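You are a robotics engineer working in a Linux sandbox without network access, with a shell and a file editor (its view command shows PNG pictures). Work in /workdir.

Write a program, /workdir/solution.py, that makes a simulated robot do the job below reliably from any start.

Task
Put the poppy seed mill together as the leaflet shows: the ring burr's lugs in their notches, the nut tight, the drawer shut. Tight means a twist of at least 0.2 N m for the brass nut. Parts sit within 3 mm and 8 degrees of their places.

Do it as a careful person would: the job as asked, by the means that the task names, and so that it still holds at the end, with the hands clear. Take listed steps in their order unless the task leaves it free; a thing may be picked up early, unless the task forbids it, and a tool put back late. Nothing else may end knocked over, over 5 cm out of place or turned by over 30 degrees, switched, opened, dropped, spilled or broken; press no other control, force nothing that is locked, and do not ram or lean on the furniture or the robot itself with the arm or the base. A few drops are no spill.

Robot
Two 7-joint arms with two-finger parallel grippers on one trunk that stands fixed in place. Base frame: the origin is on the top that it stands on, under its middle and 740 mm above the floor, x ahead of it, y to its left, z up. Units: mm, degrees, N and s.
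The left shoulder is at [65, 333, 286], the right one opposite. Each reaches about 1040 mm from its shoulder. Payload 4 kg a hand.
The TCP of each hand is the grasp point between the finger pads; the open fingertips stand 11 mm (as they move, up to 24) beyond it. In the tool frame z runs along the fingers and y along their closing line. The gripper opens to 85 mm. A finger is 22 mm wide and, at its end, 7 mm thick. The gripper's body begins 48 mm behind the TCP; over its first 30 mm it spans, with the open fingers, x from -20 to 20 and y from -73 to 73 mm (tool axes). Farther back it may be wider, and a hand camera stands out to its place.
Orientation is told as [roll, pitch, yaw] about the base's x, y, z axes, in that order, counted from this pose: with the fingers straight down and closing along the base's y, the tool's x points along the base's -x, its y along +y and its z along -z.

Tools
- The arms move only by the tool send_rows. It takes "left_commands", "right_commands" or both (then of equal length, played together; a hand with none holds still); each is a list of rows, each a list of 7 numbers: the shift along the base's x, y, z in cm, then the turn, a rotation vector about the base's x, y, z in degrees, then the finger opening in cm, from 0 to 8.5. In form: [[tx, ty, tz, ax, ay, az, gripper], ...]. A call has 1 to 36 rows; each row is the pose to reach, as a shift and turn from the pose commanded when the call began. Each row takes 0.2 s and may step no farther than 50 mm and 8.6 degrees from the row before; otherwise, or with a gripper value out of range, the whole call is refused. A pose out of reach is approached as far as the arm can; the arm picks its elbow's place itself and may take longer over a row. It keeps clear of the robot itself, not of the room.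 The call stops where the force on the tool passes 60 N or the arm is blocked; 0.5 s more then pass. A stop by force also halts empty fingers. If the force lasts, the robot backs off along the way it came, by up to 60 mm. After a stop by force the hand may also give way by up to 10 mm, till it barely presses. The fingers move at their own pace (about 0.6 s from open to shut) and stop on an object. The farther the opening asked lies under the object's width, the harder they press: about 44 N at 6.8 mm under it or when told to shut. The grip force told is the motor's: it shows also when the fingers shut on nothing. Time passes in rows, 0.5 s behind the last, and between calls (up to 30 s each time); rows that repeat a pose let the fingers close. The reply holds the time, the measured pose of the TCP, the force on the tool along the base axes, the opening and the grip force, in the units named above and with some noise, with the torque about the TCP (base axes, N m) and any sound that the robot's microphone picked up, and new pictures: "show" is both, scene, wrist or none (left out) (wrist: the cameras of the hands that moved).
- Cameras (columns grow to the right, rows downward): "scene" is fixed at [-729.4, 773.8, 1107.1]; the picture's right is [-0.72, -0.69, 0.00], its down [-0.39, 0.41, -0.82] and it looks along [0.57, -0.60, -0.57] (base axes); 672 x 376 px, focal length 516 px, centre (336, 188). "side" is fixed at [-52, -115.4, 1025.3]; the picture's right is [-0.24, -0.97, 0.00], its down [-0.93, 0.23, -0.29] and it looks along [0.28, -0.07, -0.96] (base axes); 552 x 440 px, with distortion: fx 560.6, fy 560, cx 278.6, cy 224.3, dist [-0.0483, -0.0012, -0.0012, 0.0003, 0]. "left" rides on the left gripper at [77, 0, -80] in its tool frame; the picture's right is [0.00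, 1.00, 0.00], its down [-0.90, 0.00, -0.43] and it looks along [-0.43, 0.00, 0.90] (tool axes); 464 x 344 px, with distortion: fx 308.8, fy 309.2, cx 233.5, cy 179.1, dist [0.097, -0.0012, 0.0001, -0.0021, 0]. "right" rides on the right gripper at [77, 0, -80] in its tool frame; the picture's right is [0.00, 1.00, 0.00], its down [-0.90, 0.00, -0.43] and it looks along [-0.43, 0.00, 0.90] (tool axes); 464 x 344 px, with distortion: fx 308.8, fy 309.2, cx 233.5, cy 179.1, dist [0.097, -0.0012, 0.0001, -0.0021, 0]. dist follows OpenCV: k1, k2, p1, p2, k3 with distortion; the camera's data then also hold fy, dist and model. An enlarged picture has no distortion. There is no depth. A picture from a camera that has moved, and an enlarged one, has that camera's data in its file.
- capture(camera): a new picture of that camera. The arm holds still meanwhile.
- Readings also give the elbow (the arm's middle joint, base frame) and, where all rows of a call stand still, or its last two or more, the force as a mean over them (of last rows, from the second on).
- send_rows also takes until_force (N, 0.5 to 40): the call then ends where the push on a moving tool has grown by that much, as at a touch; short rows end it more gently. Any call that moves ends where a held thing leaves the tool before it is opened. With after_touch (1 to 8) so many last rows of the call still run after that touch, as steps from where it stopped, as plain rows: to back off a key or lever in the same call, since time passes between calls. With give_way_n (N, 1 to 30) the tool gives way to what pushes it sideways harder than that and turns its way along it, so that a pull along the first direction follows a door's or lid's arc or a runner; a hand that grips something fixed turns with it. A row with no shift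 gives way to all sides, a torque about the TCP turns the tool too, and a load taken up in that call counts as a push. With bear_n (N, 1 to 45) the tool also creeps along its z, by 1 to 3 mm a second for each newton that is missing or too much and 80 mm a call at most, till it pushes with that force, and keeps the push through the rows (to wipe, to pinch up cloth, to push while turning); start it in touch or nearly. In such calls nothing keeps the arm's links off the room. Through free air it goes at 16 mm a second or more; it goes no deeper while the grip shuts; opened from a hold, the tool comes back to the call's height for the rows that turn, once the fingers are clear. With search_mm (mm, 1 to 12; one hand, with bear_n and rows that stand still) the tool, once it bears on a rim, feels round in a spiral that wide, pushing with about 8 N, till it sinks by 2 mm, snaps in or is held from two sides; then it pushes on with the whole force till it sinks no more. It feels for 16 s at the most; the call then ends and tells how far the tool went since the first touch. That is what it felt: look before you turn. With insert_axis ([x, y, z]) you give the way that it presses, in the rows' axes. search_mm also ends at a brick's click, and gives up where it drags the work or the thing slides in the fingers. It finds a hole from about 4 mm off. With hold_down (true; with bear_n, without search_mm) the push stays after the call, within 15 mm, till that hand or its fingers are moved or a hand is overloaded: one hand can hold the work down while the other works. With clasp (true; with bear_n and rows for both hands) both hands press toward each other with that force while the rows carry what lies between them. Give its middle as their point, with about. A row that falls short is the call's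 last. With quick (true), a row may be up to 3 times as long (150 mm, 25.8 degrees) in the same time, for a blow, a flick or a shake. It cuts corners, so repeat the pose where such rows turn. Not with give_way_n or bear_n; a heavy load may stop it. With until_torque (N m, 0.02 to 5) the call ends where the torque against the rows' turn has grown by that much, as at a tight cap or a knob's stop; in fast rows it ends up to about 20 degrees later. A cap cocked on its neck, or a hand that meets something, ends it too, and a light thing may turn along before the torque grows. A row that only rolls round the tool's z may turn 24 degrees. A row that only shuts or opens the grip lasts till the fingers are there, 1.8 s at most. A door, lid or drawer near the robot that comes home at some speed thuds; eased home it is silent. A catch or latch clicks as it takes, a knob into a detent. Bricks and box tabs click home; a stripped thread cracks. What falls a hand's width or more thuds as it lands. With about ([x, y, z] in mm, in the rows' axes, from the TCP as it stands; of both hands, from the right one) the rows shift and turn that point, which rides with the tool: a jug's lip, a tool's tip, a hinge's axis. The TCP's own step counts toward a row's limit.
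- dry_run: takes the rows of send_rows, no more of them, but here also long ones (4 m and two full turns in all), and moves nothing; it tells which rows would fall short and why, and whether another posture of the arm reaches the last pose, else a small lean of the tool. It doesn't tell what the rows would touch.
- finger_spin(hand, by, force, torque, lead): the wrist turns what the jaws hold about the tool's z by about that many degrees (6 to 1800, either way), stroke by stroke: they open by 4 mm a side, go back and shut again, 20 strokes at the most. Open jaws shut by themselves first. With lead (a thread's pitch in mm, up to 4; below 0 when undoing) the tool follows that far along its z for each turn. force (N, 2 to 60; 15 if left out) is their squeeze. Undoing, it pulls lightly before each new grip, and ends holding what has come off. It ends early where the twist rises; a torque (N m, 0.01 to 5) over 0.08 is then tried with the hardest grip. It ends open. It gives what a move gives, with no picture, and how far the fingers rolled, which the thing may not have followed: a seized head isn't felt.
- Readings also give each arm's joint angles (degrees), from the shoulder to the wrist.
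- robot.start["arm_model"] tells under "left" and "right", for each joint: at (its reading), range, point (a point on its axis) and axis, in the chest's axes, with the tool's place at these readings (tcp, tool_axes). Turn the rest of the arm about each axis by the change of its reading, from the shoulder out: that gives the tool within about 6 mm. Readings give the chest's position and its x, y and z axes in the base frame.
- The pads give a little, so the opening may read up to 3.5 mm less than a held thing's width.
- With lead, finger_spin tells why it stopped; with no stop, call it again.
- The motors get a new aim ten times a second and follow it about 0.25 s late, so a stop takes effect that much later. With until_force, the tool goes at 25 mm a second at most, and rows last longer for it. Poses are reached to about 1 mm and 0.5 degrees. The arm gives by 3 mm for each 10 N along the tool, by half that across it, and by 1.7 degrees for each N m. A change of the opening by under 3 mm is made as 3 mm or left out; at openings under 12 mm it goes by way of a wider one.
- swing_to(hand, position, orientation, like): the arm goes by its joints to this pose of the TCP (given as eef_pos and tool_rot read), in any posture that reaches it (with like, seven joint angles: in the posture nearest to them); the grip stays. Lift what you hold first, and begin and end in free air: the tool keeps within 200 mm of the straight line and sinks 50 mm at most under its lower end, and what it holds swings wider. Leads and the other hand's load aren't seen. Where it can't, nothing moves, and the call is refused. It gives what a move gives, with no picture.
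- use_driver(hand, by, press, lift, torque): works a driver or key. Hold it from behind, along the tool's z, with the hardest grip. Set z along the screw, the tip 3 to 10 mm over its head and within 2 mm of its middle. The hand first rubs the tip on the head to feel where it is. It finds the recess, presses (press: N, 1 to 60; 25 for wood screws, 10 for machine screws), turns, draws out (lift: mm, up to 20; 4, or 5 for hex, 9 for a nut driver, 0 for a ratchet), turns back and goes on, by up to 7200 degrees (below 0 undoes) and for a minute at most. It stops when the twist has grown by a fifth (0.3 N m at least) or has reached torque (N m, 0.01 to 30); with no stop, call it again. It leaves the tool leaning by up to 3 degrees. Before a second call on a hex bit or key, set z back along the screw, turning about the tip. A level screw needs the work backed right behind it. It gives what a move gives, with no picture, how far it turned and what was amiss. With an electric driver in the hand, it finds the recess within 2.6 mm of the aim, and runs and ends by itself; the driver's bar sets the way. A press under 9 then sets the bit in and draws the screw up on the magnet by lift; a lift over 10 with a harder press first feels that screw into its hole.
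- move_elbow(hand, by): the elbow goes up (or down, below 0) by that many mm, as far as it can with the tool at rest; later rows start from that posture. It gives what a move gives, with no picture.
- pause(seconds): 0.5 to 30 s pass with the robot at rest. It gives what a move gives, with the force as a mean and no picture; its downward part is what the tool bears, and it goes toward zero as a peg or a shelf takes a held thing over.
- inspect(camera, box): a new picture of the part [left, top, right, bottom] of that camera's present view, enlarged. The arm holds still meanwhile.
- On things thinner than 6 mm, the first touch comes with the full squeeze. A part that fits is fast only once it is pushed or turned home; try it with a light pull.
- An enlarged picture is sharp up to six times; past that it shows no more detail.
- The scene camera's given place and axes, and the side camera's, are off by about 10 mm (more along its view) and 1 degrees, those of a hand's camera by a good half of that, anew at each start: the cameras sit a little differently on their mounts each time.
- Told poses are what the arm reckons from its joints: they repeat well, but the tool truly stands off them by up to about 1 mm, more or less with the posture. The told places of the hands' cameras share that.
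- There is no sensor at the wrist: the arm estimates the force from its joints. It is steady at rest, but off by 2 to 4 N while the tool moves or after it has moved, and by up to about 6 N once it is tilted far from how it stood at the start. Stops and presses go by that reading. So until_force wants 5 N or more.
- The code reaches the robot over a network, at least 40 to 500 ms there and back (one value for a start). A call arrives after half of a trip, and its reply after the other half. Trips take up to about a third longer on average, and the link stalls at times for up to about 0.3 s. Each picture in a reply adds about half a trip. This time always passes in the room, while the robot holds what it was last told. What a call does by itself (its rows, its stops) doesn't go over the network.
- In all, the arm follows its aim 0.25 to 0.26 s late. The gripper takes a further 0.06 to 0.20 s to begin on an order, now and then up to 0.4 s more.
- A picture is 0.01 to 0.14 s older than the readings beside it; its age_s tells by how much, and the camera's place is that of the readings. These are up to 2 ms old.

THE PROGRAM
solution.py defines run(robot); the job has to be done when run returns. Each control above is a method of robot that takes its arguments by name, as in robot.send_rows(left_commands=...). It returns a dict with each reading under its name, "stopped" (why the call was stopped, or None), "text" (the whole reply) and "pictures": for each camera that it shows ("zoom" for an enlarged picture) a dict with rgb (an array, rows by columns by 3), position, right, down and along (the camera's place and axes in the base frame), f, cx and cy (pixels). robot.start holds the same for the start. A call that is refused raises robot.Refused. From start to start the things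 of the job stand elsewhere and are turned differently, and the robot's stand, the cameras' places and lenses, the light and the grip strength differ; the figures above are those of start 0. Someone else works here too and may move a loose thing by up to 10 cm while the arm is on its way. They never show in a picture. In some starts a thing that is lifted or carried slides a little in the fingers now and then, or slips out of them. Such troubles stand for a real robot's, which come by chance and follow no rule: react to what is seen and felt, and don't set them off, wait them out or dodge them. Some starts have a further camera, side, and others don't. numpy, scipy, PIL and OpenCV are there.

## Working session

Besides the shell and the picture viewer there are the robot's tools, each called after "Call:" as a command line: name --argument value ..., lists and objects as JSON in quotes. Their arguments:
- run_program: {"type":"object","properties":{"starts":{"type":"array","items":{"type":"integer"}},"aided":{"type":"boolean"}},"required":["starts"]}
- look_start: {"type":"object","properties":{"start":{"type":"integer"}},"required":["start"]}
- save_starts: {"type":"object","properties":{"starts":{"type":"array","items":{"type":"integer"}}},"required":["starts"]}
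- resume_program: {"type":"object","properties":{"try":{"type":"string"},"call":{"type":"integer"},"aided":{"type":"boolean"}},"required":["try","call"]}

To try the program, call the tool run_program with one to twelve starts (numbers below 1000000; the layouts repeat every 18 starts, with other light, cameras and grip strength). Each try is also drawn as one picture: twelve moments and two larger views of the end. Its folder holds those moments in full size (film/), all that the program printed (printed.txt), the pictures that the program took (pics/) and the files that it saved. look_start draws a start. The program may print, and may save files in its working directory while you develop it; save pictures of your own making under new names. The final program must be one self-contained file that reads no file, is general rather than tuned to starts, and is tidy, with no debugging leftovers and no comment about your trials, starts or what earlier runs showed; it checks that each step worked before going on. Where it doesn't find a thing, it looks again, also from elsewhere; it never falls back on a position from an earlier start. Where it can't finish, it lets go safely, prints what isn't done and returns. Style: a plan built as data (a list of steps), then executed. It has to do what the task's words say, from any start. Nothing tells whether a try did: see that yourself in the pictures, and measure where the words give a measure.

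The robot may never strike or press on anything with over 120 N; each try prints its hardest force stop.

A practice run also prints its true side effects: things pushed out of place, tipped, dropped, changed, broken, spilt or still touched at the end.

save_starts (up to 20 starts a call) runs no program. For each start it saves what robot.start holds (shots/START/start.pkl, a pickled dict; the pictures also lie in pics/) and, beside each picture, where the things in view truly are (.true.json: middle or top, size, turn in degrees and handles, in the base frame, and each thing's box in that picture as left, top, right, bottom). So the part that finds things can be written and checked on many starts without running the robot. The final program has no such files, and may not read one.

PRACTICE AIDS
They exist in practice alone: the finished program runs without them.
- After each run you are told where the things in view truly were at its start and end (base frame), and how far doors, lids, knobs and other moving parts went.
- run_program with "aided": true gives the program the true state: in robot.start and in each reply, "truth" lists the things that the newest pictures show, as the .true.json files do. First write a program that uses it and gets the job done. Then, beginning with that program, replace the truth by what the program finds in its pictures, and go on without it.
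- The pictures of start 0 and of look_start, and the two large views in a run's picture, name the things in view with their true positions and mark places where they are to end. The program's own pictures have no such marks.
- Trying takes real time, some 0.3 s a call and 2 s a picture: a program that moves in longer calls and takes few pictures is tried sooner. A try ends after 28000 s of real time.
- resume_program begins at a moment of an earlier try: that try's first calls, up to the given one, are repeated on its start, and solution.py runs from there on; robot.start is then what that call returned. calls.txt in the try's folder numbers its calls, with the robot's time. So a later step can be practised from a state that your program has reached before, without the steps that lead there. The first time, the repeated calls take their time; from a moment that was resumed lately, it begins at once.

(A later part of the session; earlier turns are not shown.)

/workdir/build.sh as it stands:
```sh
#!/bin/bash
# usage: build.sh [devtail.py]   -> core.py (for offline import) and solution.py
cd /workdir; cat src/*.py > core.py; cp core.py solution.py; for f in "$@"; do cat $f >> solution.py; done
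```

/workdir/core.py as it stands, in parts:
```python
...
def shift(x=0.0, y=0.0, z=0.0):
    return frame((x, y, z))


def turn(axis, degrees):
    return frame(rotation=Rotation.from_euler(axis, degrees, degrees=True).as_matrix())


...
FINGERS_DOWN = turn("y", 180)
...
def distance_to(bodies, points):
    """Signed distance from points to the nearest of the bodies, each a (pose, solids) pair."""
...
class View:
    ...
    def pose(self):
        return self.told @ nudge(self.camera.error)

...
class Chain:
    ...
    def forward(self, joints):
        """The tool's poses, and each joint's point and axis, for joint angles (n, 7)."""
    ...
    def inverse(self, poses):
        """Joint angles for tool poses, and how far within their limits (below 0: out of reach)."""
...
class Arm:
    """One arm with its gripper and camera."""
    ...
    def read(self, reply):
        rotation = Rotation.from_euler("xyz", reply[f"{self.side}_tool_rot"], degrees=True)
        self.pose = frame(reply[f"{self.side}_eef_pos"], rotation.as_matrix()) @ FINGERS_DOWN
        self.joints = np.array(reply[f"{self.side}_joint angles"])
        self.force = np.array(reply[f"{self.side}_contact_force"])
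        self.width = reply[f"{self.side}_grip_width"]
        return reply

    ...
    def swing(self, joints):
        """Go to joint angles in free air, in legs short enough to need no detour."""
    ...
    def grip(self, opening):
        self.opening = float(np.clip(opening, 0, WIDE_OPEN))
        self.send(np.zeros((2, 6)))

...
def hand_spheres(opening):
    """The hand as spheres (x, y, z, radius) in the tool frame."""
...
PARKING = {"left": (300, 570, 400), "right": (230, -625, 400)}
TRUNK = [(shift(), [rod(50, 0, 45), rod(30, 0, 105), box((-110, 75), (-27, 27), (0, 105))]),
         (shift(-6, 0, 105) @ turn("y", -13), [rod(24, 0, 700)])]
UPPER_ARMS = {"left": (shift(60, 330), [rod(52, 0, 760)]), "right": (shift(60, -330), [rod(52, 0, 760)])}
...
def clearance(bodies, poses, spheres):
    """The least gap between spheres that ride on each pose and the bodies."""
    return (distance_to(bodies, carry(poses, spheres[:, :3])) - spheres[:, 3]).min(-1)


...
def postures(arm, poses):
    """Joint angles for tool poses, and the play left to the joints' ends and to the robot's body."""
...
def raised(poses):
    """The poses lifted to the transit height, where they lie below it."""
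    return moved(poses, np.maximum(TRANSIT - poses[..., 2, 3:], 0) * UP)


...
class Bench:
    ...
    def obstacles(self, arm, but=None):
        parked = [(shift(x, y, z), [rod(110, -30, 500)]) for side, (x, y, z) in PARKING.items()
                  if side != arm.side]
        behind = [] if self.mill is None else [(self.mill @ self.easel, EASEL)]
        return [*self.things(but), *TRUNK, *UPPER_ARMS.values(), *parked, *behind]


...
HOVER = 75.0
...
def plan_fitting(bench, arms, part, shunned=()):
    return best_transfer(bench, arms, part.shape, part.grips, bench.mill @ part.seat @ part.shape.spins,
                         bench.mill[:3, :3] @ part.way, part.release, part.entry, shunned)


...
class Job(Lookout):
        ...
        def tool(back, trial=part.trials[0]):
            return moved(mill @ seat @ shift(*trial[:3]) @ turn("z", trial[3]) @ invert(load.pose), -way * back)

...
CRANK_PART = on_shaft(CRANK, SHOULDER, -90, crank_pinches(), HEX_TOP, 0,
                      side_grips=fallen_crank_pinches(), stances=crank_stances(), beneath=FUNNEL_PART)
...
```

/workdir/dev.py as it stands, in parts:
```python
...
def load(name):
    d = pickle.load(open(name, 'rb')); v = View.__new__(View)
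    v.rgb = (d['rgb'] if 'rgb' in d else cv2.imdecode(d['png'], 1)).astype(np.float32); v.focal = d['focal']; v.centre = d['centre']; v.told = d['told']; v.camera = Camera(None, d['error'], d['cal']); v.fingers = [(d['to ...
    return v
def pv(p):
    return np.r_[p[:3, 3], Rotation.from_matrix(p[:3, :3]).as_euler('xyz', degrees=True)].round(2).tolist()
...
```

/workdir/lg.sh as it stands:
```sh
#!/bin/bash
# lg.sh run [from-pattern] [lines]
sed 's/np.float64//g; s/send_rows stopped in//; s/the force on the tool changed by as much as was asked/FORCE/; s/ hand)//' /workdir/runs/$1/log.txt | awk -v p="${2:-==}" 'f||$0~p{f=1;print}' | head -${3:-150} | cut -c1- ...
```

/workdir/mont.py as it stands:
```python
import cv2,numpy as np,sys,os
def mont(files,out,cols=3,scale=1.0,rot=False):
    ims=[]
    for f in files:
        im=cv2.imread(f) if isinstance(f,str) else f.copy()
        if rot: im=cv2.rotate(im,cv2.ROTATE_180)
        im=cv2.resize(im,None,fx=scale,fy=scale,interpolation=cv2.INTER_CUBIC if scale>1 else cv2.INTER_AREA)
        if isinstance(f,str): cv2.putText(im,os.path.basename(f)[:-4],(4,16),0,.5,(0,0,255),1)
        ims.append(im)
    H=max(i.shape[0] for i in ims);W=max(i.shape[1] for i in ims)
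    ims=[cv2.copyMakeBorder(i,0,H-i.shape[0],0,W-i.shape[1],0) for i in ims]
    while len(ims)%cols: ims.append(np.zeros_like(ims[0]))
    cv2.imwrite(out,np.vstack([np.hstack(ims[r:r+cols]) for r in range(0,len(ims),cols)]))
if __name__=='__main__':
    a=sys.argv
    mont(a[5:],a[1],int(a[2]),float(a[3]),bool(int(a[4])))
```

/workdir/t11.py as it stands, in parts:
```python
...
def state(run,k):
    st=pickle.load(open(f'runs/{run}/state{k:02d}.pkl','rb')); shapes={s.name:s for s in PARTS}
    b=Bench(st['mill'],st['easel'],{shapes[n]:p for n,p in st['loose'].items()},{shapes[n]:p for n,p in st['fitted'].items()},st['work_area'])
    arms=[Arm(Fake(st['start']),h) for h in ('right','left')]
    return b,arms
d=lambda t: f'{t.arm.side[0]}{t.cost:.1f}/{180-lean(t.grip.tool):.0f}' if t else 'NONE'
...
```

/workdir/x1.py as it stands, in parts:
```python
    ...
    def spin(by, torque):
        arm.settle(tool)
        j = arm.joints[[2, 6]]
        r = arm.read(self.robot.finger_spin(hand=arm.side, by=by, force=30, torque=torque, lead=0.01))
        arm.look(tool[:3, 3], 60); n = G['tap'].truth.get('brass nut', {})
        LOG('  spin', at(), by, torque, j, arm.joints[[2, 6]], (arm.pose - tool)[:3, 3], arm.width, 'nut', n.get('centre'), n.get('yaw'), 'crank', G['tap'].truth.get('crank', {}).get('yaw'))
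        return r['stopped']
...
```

Call:
run_program --starts '[431,432,433,434,435,436,437,438,439,440,441,443]'

```text
start 431: the program ran to its end; ended at 1167 s after 512 calls; force stops 0; side effects: none; picture: runs/049_start431/film.png
truly, at the start (base frame, mm): thrust washer middle [197.0, -199.0, 4.0], turned 140.0 degrees; cone burr middle [103.0, -149.0, 13.0], turned -80.0 degrees; ring burr middle [342.0, -282.0, 17.0], turned 127.0 degrees; brass funnel middle [260.0, 7.0, 20.0], turned -52.0 degrees; crank middle [204.0, -144.0, 21.0], turned 177.0 degrees; seed drawer middle [110.0, 15.0, 19.0], turned 164.0 degrees; brass nut middle [233.0, -352.0, 7.0], turned -111.0 degrees; leaflet middle [535.0, -155.0, 133.0], turned -88.0 degrees; sugar snowman middle [310.0, 175.0, 24.0], turned -90.0 degrees; gingerbread tree middle [402.0, 265.0, 50.0], turned -90.0 degrees; gingerbread tree middle [360.0, 265.0, 50.0], turned -90.0 degrees
truly, at the end (base frame, mm): thrust washer middle [320.0, -145.0, 62.0], turned 150.0 degrees; cone burr middle [320.0, -145.0, 79.0], turned -53.0 degrees; ring burr middle [319.0, -145.0, 75.0], turned 90.0 degrees; brass funnel middle [320.0, -146.0, 102.0], turned -83.0 degrees; crank middle [320.0, -183.0, 148.0], turned -91.0 degrees; seed drawer middle [300.0, -145.0, 27.0], turned -90.0 degrees; brass nut middle [320.0, -145.0, 147.0], turned -124.0 degrees; leaflet middle [534.0, 465.0, 133.0], turned -90.0 degrees; iced cake board middle [270.0, 465.0, 11.0], turned -90.0 degrees
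#392 t883 put the drawer in its opening: the fingers shut on something else than the seed drawer
#420 t955 put the drawer in its opening: the left arm was stopped: stopped in row 4 (left hand): the held thing left the tool; the commanded pose is now the measured one
#449 t1013 put the drawer in its opening: the left arm was stopped: stopped in row 4 (left hand): the held thing left the tool; the commanded pose is now the measured one
#509 t1149 The mill is put together.

start 432: the program ran to its end; ended at 1218 s after 444 calls; force stops 0; side effects: none; picture: runs/049_start432/film.png
truly, at the start (base frame, mm): thrust washer middle [379.0, -335.0, 4.0], turned -123.0 degrees; cone burr middle [280.0, -238.0, 13.0], turned -98.0 degrees; ring burr middle [194.0, -146.0, 17.0], turned -103.0 degrees; brass funnel middle [252.0, 70.0, 20.0], turned 27.0 degrees; crank middle [192.0, -341.0, 21.0], turned -68.0 degrees; seed drawer middle [126.0, 41.0, 19.0], turned -173.0 degrees; brass nut middle [221.0, -59.0, 7.0], turned 55.0 degrees; leaflet middle [537.0, -134.0, 133.0], turned -90.0 degrees
truly, at the end (base frame, mm): thrust washer middle [320.0, -145.0, 62.0], turned -105.0 degrees; cone burr middle [320.0, -145.0, 79.0], turned -87.0 degrees; ring burr middle [320.0, -145.0, 75.0], turned -89.0 degrees; brass funnel middle [320.0, -145.0, 102.0], turned -18.0 degrees; crank middle [320.0, -183.0, 148.0], turned -91.0 degrees; seed drawer middle [300.0, -144.0, 27.0], turned -90.0 degrees; brass nut middle [320.0, -145.0, 147.0], turned 33.0 degrees; leaflet middle [534.0, 465.0, 133.0], turned -90.0 degrees; iced cake board middle [270.0, 465.0, 11.0], turned -90.0 degrees
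#193 t458 put the crank on the shaft's hexagon: it found no way there; nothing moved
#199 t490 put the crank on the shaft's hexagon: it found no way there; nothing moved
#205 t521 put the crank on the shaft's hexagon: it found no way there; nothing moved
#211 t558 put the crank on the shaft's hexagon: it found no way there; nothing moved
#217 t595 put the crank on the shaft's hexagon: it found no way there; nothing moved
#436 t1198 The mill is put together.

start 433: the program ran to its end; ended at 974 s after 393 calls; force stops 0; side effects: none; picture: runs/049_start433/film.png
truly, at the start (base frame, mm): thrust washer middle [323.0, -367.0, 4.0], turned -26.0 degrees; cone burr middle [352.0, -312.0, 13.0], turned 93.0 degrees; ring burr middle [271.0, -165.0, 17.0], turned 0.0 degrees; brass funnel middle [448.0, 78.0, 20.0], turned 79.0 degrees; crank middle [151.0, -161.0, 21.0], turned -136.0 degrees; seed drawer middle [245.0, 3.0, 19.0], turned -23.0 degrees; brass nut middle [411.0, -249.0, 7.0], turned 21.0 degrees; leaflet middle [634.0, -179.0, 133.0], turned -90.0 degrees; sugar snowman middle [410.0, 175.0, 24.0], turned -90.0 degrees; green gumdrop middle [275.0, 176.0, 9.0], turned -90.0 degrees
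truly, at the end (base frame, mm): thrust washer middle [420.0, -145.0, 62.0], turned -6.0 degrees; cone burr middle [421.0, -145.0, 79.0], turned 111.0 degrees; ring burr middle [421.0, -145.0, 75.0], turned 90.0 degrees; brass funnel middle [420.0, -146.0, 102.0], turned 64.0 degrees; crank middle [419.0, -183.0, 148.0], turned -91.0 degrees; seed drawer middle [400.0, -144.0, 27.0], turned -90.0 degrees; brass nut middle [420.0, -145.0, 147.0], turned 53.0 degrees; gingerbread roof middle [265.0, 672.0, 10.0], turned -90.0 degrees; iced cake board middle [370.0, 465.0, 11.0], turned -90.0 degrees; biscuit rack middle [435.0, 705.0, 10.0], turned -90.0 degrees
#390 t955 The mill is put together.

start 434: the program ran to its end; ended at 1172 s after 447 calls; force stops 0; side effects: none; picture: runs/049_start434/film.png
truly, at the start (base frame, mm): thrust washer middle [281.0, -293.0, 4.0], turned -115.0 degrees; cone burr middle [315.0, -144.0, 13.0], turned 155.0 degrees; ring burr middle [177.0, -185.0, 17.0], turned -178.0 degrees; brass funnel middle [414.0, 43.0, 20.0], turned -31.0 degrees; crank middle [404.0, -291.0, 21.0], turned 126.0 degrees; seed drawer middle [136.0, -24.0, 19.0], turned 63.0 degrees; brass nut middle [298.0, -54.0, 7.0], turned 84.0 degrees; leaflet middle [631.0, -112.0, 133.0], turned -91.0 degrees; sugar snowman middle [410.0, 175.0, 24.0], turned -90.0 degrees; gingerbread tree middle [502.0, 265.0, 50.0], turned -90.0 degrees; gingerbread tree middle [460.0, 265.0, 50.0], turned -90.0 degrees; gingerbread man middle [418.0, 265.0, 44.0], turned -90.0 degrees
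truly, at the end (base frame, mm): thrust washer middle [420.0, -145.0, 62.0], turned -86.0 degrees; cone burr middle [420.0, -145.0, 79.0], turned 174.0 degrees; ring burr middle [420.0, -145.0, 75.0], turned -89.0 degrees; brass funnel middle [420.0, -144.0, 102.0], turned -32.0 degrees; crank middle [420.0, -183.0, 148.0], turned -91.0 degrees; seed drawer middle [400.0, -145.0, 27.0], turned -90.0 degrees; brass nut middle [420.0, -145.0, 147.0], turned 71.0 degrees; iced cake board middle [370.0, 465.0, 11.0], turned -90.0 degrees
#64 t197 put the thrust washer on the shaft: the fingers shut on something else than the thrust washer
#257 t619 put the nut on the thread: the right arm was stopped: stopped in row 4 (right hand): the held thing left the tool; the commanded pose is now the measured one
#444 t1151 The mill is put together.

start 435: the program ran to its end; ended at 1362 s after 562 calls; force stops 0; side effects: none; picture: runs/049_start435/film.png
truly, at the start (base frame, mm): thrust washer middle [160.0, -401.0, 4.0], turned 147.0 degrees; cone burr middle [381.0, -421.0, 13.0], turned 156.0 degrees; ring burr middle [425.0, -338.0, 17.0], turned 103.0 degrees; brass funnel middle [388.0, -18.0, 20.0], turned -112.0 degrees; crank middle [230.0, -243.0, 21.0], turned -12.0 degrees; seed drawer middle [225.0, -13.0, 19.0], turned -120.0 degrees; brass nut middle [214.0, -326.0, 7.0], turned 131.0 degrees; leaflet middle [581.0, -223.0, 133.0], turned -88.0 degrees; sugar snowman middle [360.0, 125.0, 24.0], turned -90.0 degrees; gingerbread tree middle [452.0, 215.0, 50.0], turned -90.0 degrees; gingerbread tree middle [410.0, 215.0, 50.0], turned -90.0 degrees
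truly, at the end (base frame, mm): thrust washer middle [370.0, -195.0, 62.0], turned 80.0 degrees; cone burr middle [370.0, -195.0, 79.0], turned -151.0 degrees; ring burr middle [370.0, -195.0, 75.0], turned 88.0 degrees; brass funnel middle [370.0, -195.0, 102.0], turned -156.0 degrees; crank middle [370.0, -233.0, 148.0], turned -91.0 degrees; seed drawer middle [350.0, -194.0, 27.0], turned -90.0 degrees; brass nut middle [370.0, -195.0, 147.0], turned 125.0 degrees; iced cake board middle [320.0, 415.0, 11.0], turned -90.0 degrees; leaflet middle [584.0, 415.0, 133.0], turned -90.0 degrees
#61 t188 put the thrust washer on the shaft: the left arm was stopped: stopped in row 14 (left hand): the held thing left the tool; the commanded pose is now the measured one
#243 t556 put the crank on the shaft's hexagon: the left arm was stopped: stopped in row 10 (left hand): the held thing left the tool; the commanded pose is now the measured one
#428 t1056 put the drawer in its opening: the seed drawer has slid in the fingers
#455 t1119 put the drawer in its opening: the left arm was stopped: stopped in row 10 (left hand): the held thing left the tool; the commanded pose is now the measured one
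#490 t1184 put the drawer in its opening: the seed drawer has slid in the fingers
#559 t1344 The mill is put together.

start 436: the program ran to its end; ended at 1121 s after 438 calls; force stops 0; side effects: none; picture: runs/049_start436/film.png
truly, at the start (base frame, mm): thrust washer middle [205.0, -295.0, 4.0], turned -94.0 degrees; cone burr middle [214.0, -231.0, 13.0], turned 33.0 degrees; ring burr middle [345.0, -290.0, 17.0], turned 102.0 degrees; brass funnel middle [316.0, 23.0, 20.0], turned 62.0 degrees; crank middle [26.0, -121.0, 21.0], turned 139.0 degrees; seed drawer middle [123.0, 47.0, 19.0], turned -20.0 degrees; brass nut middle [193.0, -343.0, 7.0], turned 73.0 degrees; leaflet middle [532.0, -164.0, 133.0], turned -91.0 degrees; sugar snowman middle [310.0, 175.0, 24.0], turned -90.0 degrees
truly, at the end (base frame, mm): thrust washer middle [320.0, -145.0, 62.0], turned -83.0 degrees; cone burr middle [320.0, -145.0, 79.0], turned 50.0 degrees; ring burr middle [320.0, -144.0, 75.0], turned 89.0 degrees; brass funnel middle [320.0, -145.0, 102.0], turned 34.0 degrees; crank middle [320.0, -183.0, 148.0], turned -91.0 degrees; seed drawer middle [300.0, -146.0, 27.0], turned -90.0 degrees; brass nut middle [320.0, -145.0, 147.0], turned 58.0 degrees; gingerbread wall middle [314.0, 705.0, 40.0], turned -90.0 degrees; leaflet middle [534.0, 465.0, 133.0], turned -90.0 degrees; iced cake board middle [270.0, 465.0, 11.0], turned -90.0 degrees; biscuit rack middle [335.0, 705.0, 10.0], turned -90.0 degrees; gingerbread roof middle [165.0, 672.0, 10.0], turned -90.0 degrees
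#226 t520 put the crank on the shaft's hexagon: the crank stood elsewhere
#435 t1101 The mill is put together.

start 437: the program ran to its end; ended at 1269 s after 519 calls; force stops 0; side effects: none; picture: runs/049_start437/film.png
truly, at the start (base frame, mm): thrust washer middle [361.0, -215.0, 4.0], turned 128.0 degrees; cone burr middle [282.0, -344.0, 13.0], turned 54.0 degrees; ring burr middle [175.0, -310.0, 17.0], turned -162.0 degrees; brass funnel middle [316.0, 83.0, 20.0], turned -90.0 degrees; crank middle [447.0, -303.0, 21.0], turned -138.0 degrees; seed drawer middle [161.0, -63.0, 19.0], turned -161.0 degrees; brass nut middle [495.0, -177.0, 7.0], turned 133.0 degrees; leaflet middle [630.0, -69.0, 133.0], turned -91.0 degrees
truly, at the end (base frame, mm): thrust washer middle [420.0, -145.0, 62.0], turned 127.0 degrees; cone burr middle [420.0, -144.0, 79.0], turned 67.0 degrees; ring burr middle [420.0, -145.0, 75.0], turned 91.0 degrees; brass funnel middle [421.0, -145.0, 102.0], turned -105.0 degrees; crank middle [419.0, -183.0, 148.0], turned -91.0 degrees; seed drawer middle [400.0, -145.0, 27.0], turned -90.0 degrees; brass nut middle [420.0, -145.0, 147.0], turned 68.0 degrees; gingerbread wall middle [414.0, 705.0, 40.0], turned -90.0 degrees; gingerbread roof middle [265.0, 672.0, 10.0], turned -90.0 degrees; iced cake board middle [370.0, 465.0, 11.0], turned -90.0 degrees; biscuit rack middle [435.0, 705.0, 10.0], turned -90.0 degrees
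#170 t391 set the ring burr's lugs in their notches: the ring burr has slid in the fingers
#203 t466 set the ring burr's lugs in their notches: the left arm was stopped: stopped in row 5 (left hand): the held thing left the tool; the commanded pose is now the measured one
#458 t1096 put the drawer in its opening: the left arm was stopped: stopped in row 11 (left hand): the held thing left the tool; the commanded pose is now the measured one
#516 t1249 The mill is put together.

start 438: the program ran to its end; ended at 1188 s after 432 calls; force stops 0; side effects: none; picture: runs/049_start438/film.png
truly, at the start (base frame, mm): thrust washer middle [235.0, -524.0, 4.0], turned 7.0 degrees; cone burr middle [356.0, -434.0, 13.0], turned 16.0 degrees; ring burr middle [316.0, -535.0, 17.0], turned -11.0 degrees; brass funnel middle [333.0, -172.0, 20.0], turned 63.0 degrees; crank middle [245.0, -311.0, 21.0], turned -62.0 degrees; seed drawer middle [178.0, -443.0, 19.0], turned -90.0 degrees; brass nut middle [351.0, -325.0, 7.0], turned -136.0 degrees; gingerbread tree middle [460.0, 65.0, 50.0], turned -90.0 degrees; gingerbread tree middle [502.0, 65.0, 50.0], turned -90.0 degrees; gingerbread man middle [418.0, 65.0, 44.0], turned -90.0 degrees; sugar snowman middle [410.0, -25.0, 24.0], turned -90.0 degrees; gingerbread fence middle [376.0, 65.0, 29.0], turned -90.0 degrees; gingerbread fence middle [334.0, 65.0, 29.0], turned -90.0 degrees; biscuit rack middle [418.0, 65.0, 10.0], turned -90.0 degrees; leaflet middle [602.0, -304.0, 133.0], turned -93.0 degrees
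truly, at the end (base frame, mm): thrust washer middle [421.0, -345.0, 62.0], turned 42.0 degrees; cone burr middle [420.0, -345.0, 79.0], turned 17.0 degrees; ring burr middle [420.0, -344.0, 75.0], turned 89.0 degrees; brass funnel middle [421.0, -345.0, 102.0], turned 48.0 degrees; crank middle [420.0, -383.0, 148.0], turned -91.0 degrees; seed drawer middle [400.0, -344.0, 27.0], turned -90.0 degrees; brass nut middle [420.0, -345.0, 147.0], turned 170.0 degrees
#429 t1168 The mill is put together.

start 439: the program ran to its end; ended at 1236 s after 499 calls; force stops 0; side effects: none; picture: runs/049_start439/film.png
truly, at the start (base frame, mm): thrust washer middle [223.0, -206.0, 4.0], turned -66.0 degrees; cone burr middle [311.0, -215.0, 13.0], turned -96.0 degrees; ring burr middle [400.0, -306.0, 17.0], turned -49.0 degrees; brass funnel middle [392.0, 66.0, 20.0], turned -69.0 degrees; crank middle [227.0, -286.0, 21.0], turned -109.0 degrees; seed drawer middle [207.0, -33.0, 19.0], turned 138.0 degrees; brass nut middle [141.0, -211.0, 7.0], turned -143.0 degrees; leaflet middle [624.0, -125.0, 133.0], turned -91.0 degrees
truly, at the end (base frame, mm): thrust washer middle [420.0, -145.0, 62.0], turned -36.0 degrees; cone burr middle [420.0, -145.0, 79.0], turned -76.0 degrees; ring burr middle [420.0, -145.0, 75.0], turned -89.0 degrees; brass funnel middle [420.0, -145.0, 102.0], turned -84.0 degrees; crank middle [419.0, -183.0, 148.0], turned -91.0 degrees; seed drawer middle [400.0, -145.0, 27.0], turned -90.0 degrees; brass nut middle [420.0, -145.0, 147.0], turned -139.0 degrees; iced cake board middle [370.0, 465.0, 11.0], turned -90.0 degrees
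#114 t268 put the cone burr on the shaft: the fingers shut on something else than the cone burr
#432 t1047 put the drawer in its opening: the seed drawer has slid in the fingers
#496 t1218 The mill is put together.

start 440: the program ran to its end; ended at 1030 s after 433 calls; force stops 0; side effects: none; picture: runs/049_start440/film.png
truly, at the start (base frame, mm): thrust washer middle [424.0, -304.0, 4.0], turned 169.0 degrees; cone burr middle [307.0, -256.0, 13.0], turned -136.0 degrees; ring burr middle [164.0, -297.0, 17.0], turned -171.0 degrees; brass funnel middle [399.0, 13.0, 20.0], turned -178.0 degrees; crank middle [317.0, -82.0, 21.0], turned -95.0 degrees; seed drawer middle [184.0, -181.0, 19.0], turned 76.0 degrees; brass nut middle [313.0, -321.0, 7.0], turned 169.0 degrees; leaflet middle [637.0, -128.0, 133.0], turned -89.0 degrees; sugar snowman middle [410.0, 175.0, 24.0], turned -90.0 degrees; gingerbread tree middle [502.0, 265.0, 50.0], turned -90.0 degrees; gingerbread tree middle [460.0, 265.0, 50.0], turned -90.0 degrees; gingerbread man middle [418.0, 265.0, 44.0], turned -90.0 degrees
truly, at the end (base frame, mm): thrust washer middle [420.0, -144.0, 62.0], turned 155.0 degrees; cone burr middle [420.0, -144.0, 79.0], turned -119.0 degrees; ring burr middle [421.0, -144.0, 75.0], turned -89.0 degrees; brass funnel middle [421.0, -145.0, 102.0], turned -177.0 degrees; crank middle [419.0, -183.0, 148.0], turned -92.0 degrees; seed drawer middle [400.0, -145.0, 27.0], turned -90.0 degrees; brass nut middle [420.0, -145.0, 147.0], turned 159.0 degrees; iced cake board middle [370.0, 465.0, 11.0], turned -90.0 degrees
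#369 t852 put the drawer in its opening: the seed drawer has slid in the fingers
#430 t1010 The mill is put together.

start 441: the program ran to its end; ended at 1019 s after 396 calls; force stops 0; side effects: none; picture: runs/049_start441/film.png
truly, at the start (base frame, mm): thrust washer middle [229.0, -336.0, 4.0], turned 50.0 degrees; cone burr middle [166.0, -295.0, 13.0], turned -102.0 degrees; ring burr middle [420.0, -304.0, 17.0], turned -83.0 degrees; brass funnel middle [454.0, 19.0, 20.0], turned 6.0 degrees; crank middle [319.0, -260.0, 21.0], turned 40.0 degrees; seed drawer middle [292.0, -89.0, 19.0], turned 113.0 degrees; brass nut middle [144.0, -117.0, 7.0], turned 31.0 degrees; leaflet middle [637.0, -163.0, 133.0], turned -89.0 degrees; sugar snowman middle [410.0, 175.0, 24.0], turned -90.0 degrees; gingerbread tree middle [502.0, 265.0, 50.0], turned -90.0 degrees; gingerbread tree middle [460.0, 265.0, 50.0], turned -90.0 degrees; gingerbread man middle [418.0, 265.0, 44.0], turned -90.0 degrees
truly, at the end (base frame, mm): thrust washer middle [420.0, -145.0, 62.0], turned 64.0 degrees; cone burr middle [420.0, -145.0, 79.0], turned -69.0 degrees; ring burr middle [420.0, -144.0, 75.0], turned -90.0 degrees; brass funnel middle [420.0, -145.0, 102.0], turned 21.0 degrees; crank middle [420.0, -183.0, 148.0], turned -91.0 degrees; seed drawer middle [400.0, -144.0, 27.0], turned -90.0 degrees; brass nut middle [420.0, -145.0, 147.0], turned 34.0 degrees; iced cake board middle [370.0, 465.0, 11.0], turned -90.0 degrees
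#393 t999 The mill is put together.

start 443: the program ran to its end; ended at 1221 s after 504 calls; force stops 0; side effects: none; picture: runs/049_start443/film.png
truly, at the start (base frame, mm): thrust washer middle [124.0, -605.0, 4.0], turned -170.0 degrees; cone burr middle [343.0, -355.0, 13.0], turned -73.0 degrees; ring burr middle [258.0, -641.0, 17.0], turned 60.0 degrees; brass funnel middle [417.0, -244.0, 20.0], turned -140.0 degrees; crank middle [229.0, -534.0, 21.0], turned 149.0 degrees; seed drawer middle [199.0, -291.0, 19.0], turned 143.0 degrees; brass nut middle [295.0, -424.0, 7.0], turned -19.0 degrees; gingerbread tree middle [460.0, -35.0, 50.0], turned -90.0 degrees; gingerbread tree middle [502.0, -35.0, 50.0], turned -90.0 degrees; gingerbread man middle [418.0, -35.0, 44.0], turned -90.0 degrees; gingerbread fence middle [376.0, -35.0, 29.0], turned -90.0 degrees; gingerbread fence middle [334.0, -35.0, 29.0], turned -90.0 degrees; biscuit rack middle [418.0, -35.0, 10.0], turned -90.0 degrees; sugar snowman middle [410.0, -125.0, 24.0], turned -90.0 degrees; leaflet middle [634.0, 165.0, 133.0], turned -90.0 degrees
truly, at the end (base frame, mm): thrust washer middle [420.0, -445.0, 62.0], turned -92.0 degrees; cone burr middle [420.0, -445.0, 79.0], turned -76.0 degrees; ring burr middle [420.0, -446.0, 75.0], turned 89.0 degrees; brass funnel middle [420.0, -445.0, 102.0], turned -156.0 degrees; crank middle [420.0, -483.0, 148.0], turned -91.0 degrees; seed drawer middle [400.0, -445.0, 27.0], turned -90.0 degrees; brass nut middle [420.0, -445.0, 147.0], turned -38.0 degrees; gingerbread wall middle [414.0, 405.0, 40.0], turned -90.0 degrees; gingerbread roof middle [265.0, 372.0, 10.0], turned -90.0 degrees; biscuit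 rack middle [435.0, 405.0, 10.0], turned -90.0 degrees
#61 t199 put the thrust washer on the shaft: the fingers shut on something else than the thrust washer
#78 t235 put the thrust washer on the shaft: the ring burr stood elsewhere
#157 t373 set the ring burr's lugs in their notches: the ring burr stood elsewhere
#436 t1064 put the drawer in its opening: the seed drawer has slid in the fingers
#502 t1211 The mill is put together.
```

```bash
cd /workdir; ./lg.sh 049_start432 "put the crank on" 40 | grep -v "None$" | cut -c1-150; sed -n 188,230p runs/049_start432/calls.txt | tr '\n' ';'; echo; for s in 435 439 440 443; do ./lg.sh 049_start$s "put the drawer in" 200 | grep -E "^take|taken|slide|!!" | cut -c1-120 | head -12; done
```

```text
== #189 t408 put the crank on the shaft's hexagon cpu 99
  mill 046_l [-0.1, -0.4, -0.1, 0.0, 0.0, 0.0]
  along 046_l brass funnel [-0.5, -0.4, 81.8, 0.0, -0.3, 0.0] 0.96
take #192 t433 crank left cost 3.6 lean 0
!! #193 t458 put the crank on the shaft's hexagon: it found no way there; nothing moved
  mill 047_l [-0.2, -0.4, -0.1, 0.0, 0.0, 0.0]
  along 047_l brass funnel [-0.5, -0.5, 81.5, -0.0, -0.3, 0.0] 0.96
take #198 t463 crank left cost 5.5 lean 0
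!! #199 t490 put the crank on the shaft's hexagon: it found no way there; nothing moved
  mill 048_l [-0.1, -0.1, -0.1, 0.0, 0.0, 0.0]
  along 048_l brass funnel [-0.5, -0.3, 81.4, -0.1, -0.4, 0.0] 0.96
take #204 t495 crank left cost 5.6 lean 0
!! #205 t521 put the crank on the shaft's hexagon: it found no way there; nothing moved
  mill 049_l [-0.1, -0.2, -0.2, 0.0, 0.0, 0.0]
  along 049_l brass funnel [-0.4, -0.4, 81.4, -0.1, -0.3, 0.0] 0.96
take #210 t526 crank left cost 7.5 lean 0
!! #211 t558 put the crank on the shaft's hexagon: it found no way there; nothing moved
  mill 050_l [-0.1, -0.2, -0.2, 0.0, 0.0, 0.1]
  along 050_l brass funnel [-0.4, -0.2, 81.5, 0.0, -0.4, 0.1] 0.96
take #216 t563 crank left cost 7.6 lean 0
!! #217 t595 put the crank on the shaft's hexagon: it found no way there; nothing moved
  mill 051_l [-0.1, -0.2, -0.2, 0.0, 0.0, 0.0]
  along 051_l brass funnel [-0.5, -0.3, 81.5, -0.0, -0.3, 0.0] 0.96
take #222 t600 crank left cost 7.7 lean 12
  detect 052_l crank ([178.0, -304.7, 0.0, -67.8], 0.84)
  detect 053_l crank ([177.7, -304.9, 0.0, -67.7], 0.88)
  push 054_l crank [1.9, -0.8, -9.4] 0.94
  slide 055_l crank [0.2, -0.0, -0.0, 0.0, -0.0, 0.1] 0.92 w 21.1
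  taken #233 t648 w 21.1 33.8 in hand [1.8, -1.5, -0.3, 0.3, 0.1, -9.4]
  slide 056_l crank [-0.7, -0.0, -0.0, 0.0, -0.0, 0.5] 0.87 w 21.1
  feel #236 t654 left [-0.8, -0.1, 0.8] part [0.7, -0.0, 163.2, -0.1, -0.4, -90.0] F [1.6, -3.1, 1.6]
  feel #240 t659 left [0.2, -0.4, -0.1] part [-0.3, 0.4, 143.1, -0.0, -0.1, -90.1] F [-0.7, -0.4, 0.4]
  slide 057_l crank [-0.4, -0.0, 0.0, 0.0, -0.0, 0.4] 0.85 w 21.1
  mill 058_l [0.0, 0.1, 0.0, 0.0, 0.0, -0.0]
  feel #246 t665 left [-0.1, -0.1, -2.8] part [0.1, -0.1, 127.8, -0.0, -0.5, -90.0] F [-2.7, -2.1, 5.2]
  mill 059_l [-0.2, 0.3, -0.0, 0.0, 0.0, 0.0]
  along 059_l crank [-0.3, 0.1, 128.6, -0.2, 2.6, -89.9] 0.85
== #252 t674 put the nut on the thread cpu 309
take #252 t674 brass nut left cost 0.0 lean 0
188 408.2 s send_rows;189 408.5 s inspect;190 431.9 s swing_to;191 432.8 s send_rows;192 433.1 s inspect;193 457.9 s send_rows;194 459.3 s send_rows;195 461.0 s send_rows;196 462.0 s swing_to;197 462.9 s send_rows;198 463.1 s inspect;199 489.6 s send_rows;200 490.8 s send_rows;201 492.5 s send_rows;202 493.6 s swing_to;203 494.6 s send_rows;204 494.8 s inspect;205 521.3 s send_rows;206 522.5 s send_rows;207 524.3 s send_rows;208 525.3 s swing_to;209 526.2 s send_rows;210 526.4 s inspect;211 558.1 s send_rows;212 559.4 s send_rows;213 561.1 s send_rows;214 562.1 s swing_to;215 563.0 s send_rows;216 563.2 s inspect;217 594.9 s send_rows;218 596.1 s send_rows;219 597.9 s send_rows;220 598.9 s swing_to;221 599.8 s send_rows;222 600.0 s inspect;223 631.7 s send_rows;224 634.3 s swing_to;225 636.2 s send_rows;226 636.5 s inspect;227 638.9 s inspect;228 642.0 s send_rows;229 644.5 s send_rows;230 645.9 s send_rows;
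take #414 t1022 seed drawer left cost 1.5 lean 12
  slide 082_l seed drawer [1.9, 0.6, 11.7, 0.0, -0.1, 0.0] 0.94 w 58.0
!! #428 t1056 put the drawer in its opening: the seed drawer has slid in the fingers
take #440 t1086 seed drawer left cost 2.2 lean 0
  slide 088_l seed drawer [-0.2, -0.2, 0.0, 0.1, 0.0, -0.0] 0.93 w 8.0
  taken #454 t1116 w 8.0 23.8 in hand [0.8, -0.4, -0.2, -0.5, -0.2, 0.3]
!! #455 t1119 put the drawer in its opening: the left arm was stopped: stopped in row 10 (left: the held thing left the 
take #467 t1145 seed drawer left cost 0.7 lean 12
  slide 094_l seed drawer [-0.5, 0.1, -0.0, 0.0, -0.0, 0.1] 0.92 w 58.0
  taken #481 t1176 w 58.0 23.9 in hand [0.9, -0.3, 0.4, 0.4, 0.2, -0.0]
  slide 095_l seed drawer [0.7, 0.8, -0.0, 0.0, 0.0, -0.1] 0.93 w 58.0
  slide 096_l seed drawer [3.9, 0.1, 9.7, -0.0, -2.4, -0.3] 0.88 w 58.0
take #416 t1014 seed drawer left cost 1.3 lean 12
  slide 085_l seed drawer [0.1, 0.2, 0.0, -0.0, 0.0, 0.1] 0.76 w 58.0
  taken #429 t1036 w 58.0 40.9 in hand [0.1, 0.3, -0.1, 0.2, -0.1, 0.1]
  slide 086_l seed drawer [1.4, 0.0, 4.9, -0.0, 2.6, -0.1] 0.75 w 58.0
!! #432 t1047 put the drawer in its opening: the seed drawer has slid in the fingers
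take #448 t1085 seed drawer left cost 0.7 lean 12
  slide 092_l seed drawer [-0.6, -0.4, -0.0, 0.0, -0.0, 0.0] 0.86 w 58.0
  taken #462 t1121 w 58.0 40.7 in hand [0.5, -0.1, -0.3, 0.2, -0.1, 0.1]
  slide 093_l seed drawer [-0.6, -0.1, 0.0, -0.0, -0.0, -0.0] 0.86 w 58.0
  slide 094_l seed drawer [-0.4, -0.2, 0.0, -0.0, -0.0, -0.1] 0.87 w 58.0
!! #496 t1218 The mill is put together.
take #353 t821 seed drawer left cost 1.1 lean 12
  slide 066_l seed drawer [-0.2, -0.1, 0.0, 0.0, -0.0, 0.1] 0.86 w 58.0
  taken #366 t844 w 58.0 35.6 in hand [0.5, -0.3, -0.4, 0.0, 0.0, -0.3]
  slide 067_l seed drawer [1.1, -0.4, 7.8, 0.0, 2.3, 0.2] 0.72 w 58.0
!! #369 t852 put the drawer in its opening: the seed drawer has slid in the fingers
take #385 t888 seed drawer left cost 0.7 lean 12
  slide 073_l seed drawer [0.1, 0.0, -0.0, 0.0, 0.0, -0.0] 0.91 w 58.0
  taken #398 t921 w 58.0 35.3 in hand [0.3, 1.0, -1.4, -0.0, -0.0, -0.2]
  slide 074_l seed drawer [0.1, 0.0, -0.0, 0.0, -0.0, 0.0] 0.92 w 58.0
  slide 075_l seed drawer [-0.2, -0.1, 0.0, -0.0, 0.0, 0.1] 0.91 w 58.0
!! #430 t1010 The mill is put together.
take #392 t980 seed drawer left cost 4.5 lean 0
  slide 075_l seed drawer [-0.4, 0.5, 0.0, 0.0, 0.0, -0.0] 0.75 w 58.1
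  taken #407 t1018 w 58.1 22.9 in hand [0.0, -0.6, 0.1, 0.0, -0.0, 0.2]
take #420 t1037 seed drawer left cost 3.0 lean 25
  slide 080_l seed drawer [-0.3, -0.0, 0.0, 0.1, -0.0, 0.1] 0.92 w 8.1
  taken #434 t1061 w 8.1 22.9 in hand [0.4, -0.1, -0.1, 0.0, 0.1, 0.3]
  slide 081_l seed drawer [-1.7, 0.7, 2.7, -0.0, -13.5, 0.1] 0.93 w 8.1
!! #436 t1064 put the drawer in its opening: the seed drawer has slid in the fingers
take #452 t1097 seed drawer left cost 3.1 lean 25
  slide 087_l seed drawer [0.4, -0.0, 0.0, -0.0, -0.0, -0.0] 0.91 w 8.1
  taken #466 t1123 w 8.1 22.7 in hand [0.3, -0.7, -0.4, -0.1, 0.1, 0.5]
  slide 088_l seed drawer [0.4, 0.1, -0.0, -0.2, 0.0, 0.2] 0.91 w 8.1
```

```bash
cd /workdir && cat t11.py; cat t28.py | head -30; grep -l "found no way" runs/0[34]*/printed.txt; sed -n 189,196p runs/049_start432/calls.txt; ls runs/049_start432/pics | head -3
```

```text
from dev import *
import sys
class Fake:
    def __init__(s,st): s.start=st
def state(run,k):
    st=pickle.load(open(f'runs/{run}/state{k:02d}.pkl','rb')); shapes={s.name:s for s in PARTS}
    b=Bench(st['mill'],st['easel'],{shapes[n]:p for n,p in st['loose'].items()},{shapes[n]:p for n,p in st['fitted'].items()},st['work_area'])
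    arms=[Arm(Fake(st['start']),h) for h in ('right','left')]
    return b,arms
d=lambda t: f'{t.arm.side[0]}{t.cost:.1f}/{180-lean(t.grip.tool):.0f}' if t else 'NONE'
if __name__=='__main__':
    b,arms=state(sys.argv[1],4)
    for s,p in b.loose.items(): print(s.name,pv(p))
    print(pv(b.mill),pv(b.easel))
    print('now',d(plan_fitting(b,arms,NUT_PART)))
    print('later',d(plan_fitting(b.with_fitted(ORDER[:5]),arms,NUT_PART)))
    def fitting(pose): return plan_fitting(b.with_fitted(ORDER[:5]).with_loose(NUT,pose),arms,NUT_PART)
    print('move',d(plan_setting_down(b,arms,NUT,NUT_PART.grips,fitting)))
from t11 import *
import glob
for run in sorted(glob.glob('runs/044*')+glob.glob('runs/041*'),key=lambda r:int(r[-3:])%18):
    run=run[5:]
    if run[:3]=='044' and int(run[-3:])>413: continue
    b,arms=state(run,3)
    def fitting(pose): return plan_fitting(b.with_fitted(ORDER[:4]).with_loose(CRANK,pose),arms,CRANK_PART)
    t=fitting(b.loose[CRANK]); m=(not t or t.cost>AWKWARD) and plan_setting_down(b,arms,CRANK,CRANK_PART.grips,fitting)
    print(int(run[-3:])%18,d(t),t and (t.grip.width,round(t.grip.tool[0,0])),m and d(m))
runs/049_start432/printed.txt
189 408.5 s inspect
190 431.9 s swing_to
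191 432.8 s send_rows
192 433.1 s inspect
193 457.9 s send_rows
194 459.3 s send_rows
195 461.0 s send_rows
196 462.0 s swing_to
000_left.json
000_left.png
000_right.json
```

```bash
cd /workdir && cat > t36.py <<'EOF'
from t11 import *
from fits import vw
run='049_start432'
b,arms=state(run,9); R,L=arms
for a in arms:
    t=plan_fitting(b,[a],CRANK_PART); print(d(t))
t=plan_fitting(b,[L,R],CRANK_PART)
goal=t.source@t.spin@t.grip.tool@shift(z=-HOVER)
start=pickle.load(open(f'runs/{run}/v046_l.pkl','rb'))['tool']
j0=L.chain.inverse(start[None])[0][0]; j1,m=L.chain.inverse(raised(goal)[None]); j1=j1[0]
print(pv(start),pv(goal)); print(j0.round(),j1.round(),m, L.chain.limits)
jr=R.chain.inverse((shift(*PARKING['right'])@turn('z',180)@FINGERS_DOWN)[None])[0]
pr=R.chain.forward(jr)[1][0]; print(pr.round())
for j in np.linspace(j0,j1,7):
    T,p,_=L.chain.forward(j[None]); print(T[0,:3,3].round(),p[0,2:].round().tolist(),postures(L,T)[1].round(), clearance(b.obstacles(L),T,hand_spheres(24)).round(),clearance([UPPER_ARMS['right']],T,hand_spheres(24)).round())
ok=pickle.load(open(f'runs/{run}/v052_l.pkl','rb'))['tool']; ok=raised(ok)
j=L.chain.inverse(ok[None])[0]; T,p,_=L.chain.forward(j); print('ok',j.round(),T[0,:3,3].round(),p[0,2:].round().tolist(),postures(L,T)[1].round(),clearance([UPPER_ARMS['right']],T,hand_spheres(24)).round())
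EOF
python3 t36.py
```

```text
r17.9/35
l3.6/0
[310.7, -93.7, 231.7, 172.3, 9.0, 78.4] [185.37, -328.07, 100.7, 180.0, 0.0, -69.71]
[  59.   21.    0.   97.   -0.   51. -138.] [79. 58.  0. 24. -0. 98. -9.] [19.1] [[-175.  175.]
 [-126.  126.]
 [-175.  175.]
 [   2.  145.]
 [-175.  175.]
 [-117.  117.]
 [-175.  175.]]
[[  60. -330.  158.]
 [  55. -333.  286.]
 [  56. -347.  496.]
 [  68. -355.  706.]
 [ 177. -533.  708.]
 [ 230. -625.  710.]
 [ 230. -625.  542.]]
[311. -94. 232.] [[109.0, 272.0, 483.0], [142.0, 204.0, 679.0], [231.0, 42.0, 583.0], [280.0, -38.0, 535.0], [296.0, -68.0, 371.0]] [37.] [66.] [241.]
[ 307. -147.  240.] [[115.0, 251.0, 473.0], [154.0, 163.0, 660.0], [238.0, -12.0, 584.0], [284.0, -99.0, 545.0], [296.0, -125.0, 380.0]] [58.] [62.] [195.]
[ 295. -197.  246.] [[118.0, 229.0, 462.0], [160.0, 121.0, 637.0], [237.0, -64.0, 581.0], [279.0, -157.0, 553.0], [287.0, -179.0, 387.0]] [50.] [78.] [155.]
[ 276. -241.  249.] [[119.0, 209.0, 448.0], [161.0, 81.0, 610.0], [228.0, -113.0, 575.0], [266.0, -210.0, 557.0], [271.0, -227.0, 390.0]] [43.] [102.] [121.]
[ 251. -278.  249.] [[117.0, 190.0, 432.0], [156.0, 44.0, 579.0], [213.0, -157.0, 565.0], [245.0, -257.0, 558.0], [248.0, -268.0, 391.0]] [35.] [92.] [92.]
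[ 220. -307.  246.] [[112.0, 172.0, 415.0], [147.0, 9.0, 544.0], [192.0, -194.0, 551.0], [218.0, -297.0, 555.0], [219.0, -303.0, 388.0]] [27.] [54.] [54.]
[ 185. -328.  240.] [[105.0, 156.0, 396.0], [133.0, -21.0, 506.0], [166.0, -225.0, 535.0], [186.0, -328.0, 550.0], [185.0, -328.0, 382.0]] [8.] [12.] [12.]
ok [[  76.   39.    0.   64.   -5.   66. -155.]] [ 180. -288.  240.] [[102.0, 205.0, 450.0], [127.0, 75.0, 614.0], [168.0, -124.0, 567.0], [192.0, -224.0, 542.0], [185.0, -259.0, 379.0]] [20.] [28.]
```

```bash
cd /workdir && cat > t37.py <<'EOF'
from t11 import *
import glob
out=[]
for run in sorted(glob.glob('runs/04[1489]_*')+glob.glob('runs/03[014]_*')):
    try: b,arms=state(run[5:],0)
    except Exception as e: continue
    A={a.side[0]:a for a in arms}
    for side in 'lr':
        F=sorted(glob.glob(run+f'/v*_{side}.pkl'))
        if not F: continue
        D=[pickle.load(open(f,'rb')) for f in F]
        T=raised(np.array([x['tool'] for x in D])); a=A[side]
        other=[u for s,u in UPPER_ARMS.items() if s!=a.side]
        c=np.array([clearance(other,t[None],hand_spheres(min(x['width'],85)))[0] for t,x in zip(T,D)])
        ct=np.array([clearance(TRUNK,t[None],hand_spheres(min(x['width'],85)))[0] for t,x in zip(T,D)])
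        j,_=a.chain.inverse(T); links=a.chain.forward(j)[1][:,2:6]; links=np.hstack([links,(links[:,1:]+links[:,:-1])/2])
        l=distance_to(other,links).min(1); lt=distance_to(TRUNK,links).min(1)
        for f,*v in zip(F,c,l,ct,lt): out.append((f[5:-4],*np.round(v)))
for k in (1,2,3,4):
    print(k,[(o[0],*map(int,o[1:])) for o in sorted(out,key=lambda o:o[k])[:12:2]])
EOF
python3 t37.py
```

```text
1 [('041_start396/v050_l', 10, 102, 291, 223), ('034_start387/v027_l', 11, 101, 337, 195), ('044_start414/v079_l', 11, 104, 291, 224), ('030_start360/v062_l', 12, 104, 293, 224), ('031_start378/v046_l', 12, 104, 292, 224), ('034_start389/v063_l', 12, 97, 272, 212)]
2 [('048_start420/v054_l', 43, 69, 345, 187), ('034_start384/v068_l', 44, 70, 345, 188), ('034_start384/v072_l', 44, 70, 358, 189), ('030_start366/v055_l', 46, 73, 361, 188), ('049_start438/v058_l', 47, 73, 361, 189), ('049_start438/v011_l', 43, 75, 304, 207)]
3 [('044_start418/v170_r', 80, 246, 42, 76), ('049_start431/v083_l', 166, 240, 51, 89), ('049_start436/v060_l', 78, 137, 52, 141), ('041_start400/v049_l', 79, 133, 58, 150), ('030_start364/v047_l', 79, 133, 59, 150), ('049_start431/v077_l', 175, 209, 59, 106)]
4 [('044_start418/v170_r', 80, 246, 42, 76), ('049_start431/v083_l', 166, 240, 51, 89), ('031_start373/v055_l', 30, 126, 123, 102), ('044_start418/v088_l', 191, 272, 68, 105), ('044_start418/v174_l', 189, 271, 68, 105), ('044_start418/v154_l', 189, 269, 69, 106)]
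```

```bash
cd /workdir && cat > x5.py <<'EOF'

import pickle
def run(robot):
    st = pickle.load(open('/workdir/runs/049_start432/state09.pkl','rb'))
    class R:
        start=st['start']; Refused=robot.Refused
        def __getattr__(s,n): return getattr(robot,n)
    L=Arm(R(),'left'); L.read(robot.pause(seconds=.5)); home=L.joints.copy()
    print(robot.start['right_joint angles'], robot.start['right_elbow'])
    for x,y,z,yaw in [(185,-328,240,-69.7),(195,-328,240,-69.7),(205,-328,240,-69.7),(185,-315,240,-69.7),(185,-328,200,-69.7),(185,-328,240,-40),(185,-328,240,-100),(185,-328,240,110.3),(175,-300,240,-69.7)]:
        T=shift(x,y,z)@turn('z',yaw)@turn('x',180)
        j,m=L.chain.inverse(T[None])
        links=L.chain.forward(j)[1][:,2:6]; links=np.hstack([links,(links[:,1:]+links[:,:-1])/2])
        info=(x,y,z,yaw,clearance([UPPER_ARMS['right']],T[None],hand_spheres(24)).round(),distance_to([UPPER_ARMS['right']],links).min().round())
        try:
            L.swing(j[0]); print(info,'ok'); L.swing(home)
        except robot.Refused as e:
            spin=Rotation.from_matrix(T[:3,:3]@L.pose[:3,:3].T).as_rotvec(degrees=True)
            print(info,'REFUSED',e, robot.dry_run(left_commands=[[*((T-L.pose)[:3,3]/10),*spin,2.4]])['text'][:400])
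EOF
./build.sh x5.py
```

```text
(no output)
```

Call:
resume_program --try "049_start432" --call 193

```text
start 432: the program ran to its end; ended at 503 s after 19 calls; force stops 0; side effects: none; picture: runs/050_start432/film.png
truly, at the start (base frame, mm): thrust washer middle [379.0, -335.0, 4.0], turned -123.0 degrees; cone burr middle [280.0, -238.0, 13.0], turned -98.0 degrees; ring burr middle [194.0, -146.0, 17.0], turned -103.0 degrees; brass funnel middle [252.0, 70.0, 20.0], turned 27.0 degrees; crank middle [192.0, -341.0, 21.0], turned -68.0 degrees; seed drawer middle [126.0, 41.0, 19.0], turned -173.0 degrees; brass nut middle [221.0, -59.0, 7.0], turned 55.0 degrees; leaflet middle [537.0, -134.0, 133.0], turned -90.0 degrees
truly, at the end (base frame, mm): thrust washer middle [320.0, -145.0, 62.0], turned -105.0 degrees; cone burr middle [320.0, -145.0, 79.0], turned -87.0 degrees; ring burr middle [320.0, -145.0, 75.0], turned -89.0 degrees; brass funnel middle [320.0, -145.0, 102.0], turned -18.0 degrees; crank middle [192.0, -341.0, 21.0], turned -68.0 degrees; seed drawer middle [126.0, 41.0, 19.0], turned -173.0 degrees; brass nut middle [221.0, -59.0, 7.0], turned 55.0 degrees; leaflet middle [537.0, -134.0, 133.0], turned -90.0 degrees; sugar snowman middle [310.0, 175.0, 24.0], turned -90.0 degrees; green gumdrop middle [175.0, 176.0, 9.0], turned -90.0 degrees; green gumdrop middle [125.0, 176.0, 9.0], turned -90.0 degrees; gingerbread man middle [318.0, 265.0, 44.0], turned -90.0 degrees; gingerbread tree middle [360.0, 265.0, 50.0], turned -90.0 degrees; yellow gumdrop middle [175.0, 228.0, 9.0], turned -90.0 degrees; gingerbread fence middle [276.0, 265.0, 29.0], turned -90.0 degrees; gingerbread tree middle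 [402.0, 265.0, 50.0], turned -90.0 degrees
[-57.4, 3.4, 3.3, 86.1, -0.4, 90.4, 60.9] [68.8, -354.1, 705.9]
(185, -328, 240, -69.7, array([12.]), np.float64(73.0)) REFUSED it found no way there; nothing moved left hand would fall short: row 1 (row 1: the arm would meet the other arm; short by 4.0 mm and 2.0 degrees; no clear posture reaches the last pose from here; it does with the tool turned by [-14.0, 6.0, 0.0] degrees about the base axes)
(195, -328, 240, -69.7, array([22.]), np.float64(83.0)) ok
(205, -328, 240, -69.7, array([32.]), np.float64(92.0)) ok
(185, -315, 240, -69.7, array([12.]), np.float64(74.0)) REFUSED it found no way there; nothing moved left hand would fall short: row 1 (row 1: the arm would meet the other arm; short by 8.0 mm and 5.0 degrees; no clear posture reaches the last pose from here; it does with the tool turned by [-14.0, 6.0, 0.0] degrees about the base axes)
(185, -328, 200, -69.7, array([12.]), np.float64(73.0)) REFUSED it found no way there; nothing moved every row is in reach
(185, -328, 240, -40, array([23.]), np.float64(73.0)) ok
(185, -328, 240, -100, array([11.]), np.float64(73.0)) REFUSED it found no way there; nothing moved left hand would fall short: row 1 (row 1: the arm would meet the other arm; short by 10.0 mm and 7.0 degrees; no clear posture reaches the last pose from here; it does with the tool turned by [-30.0, 5.0, 0.0] degrees about the base axes)
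(185, -328, 240, 110.3, array([12.]), np.float64(73.0)) REFUSED it found no way there; nothing moved left hand would fall short: row 1 (row 1: the arm would meet the other arm; short by 14.0 mm and 2.0 degrees; no clear posture reaches the last pose from here; it does with the tool turned by [-14.0, 6.0, 0.0] degrees about the base axes)
(175, -300, 240, -69.7, array([4.]), np.float64(67.0)) REFUSED it found no way there; nothing moved left hand would fall short: row 1 (row 1: the arm would meet the other arm; short by 17.0 mm and 10.0 degrees; no clear posture reaches the last pose from here; it does with the tool turned by [-14.0, 6.0, 0.0] degrees about the base axes)
```

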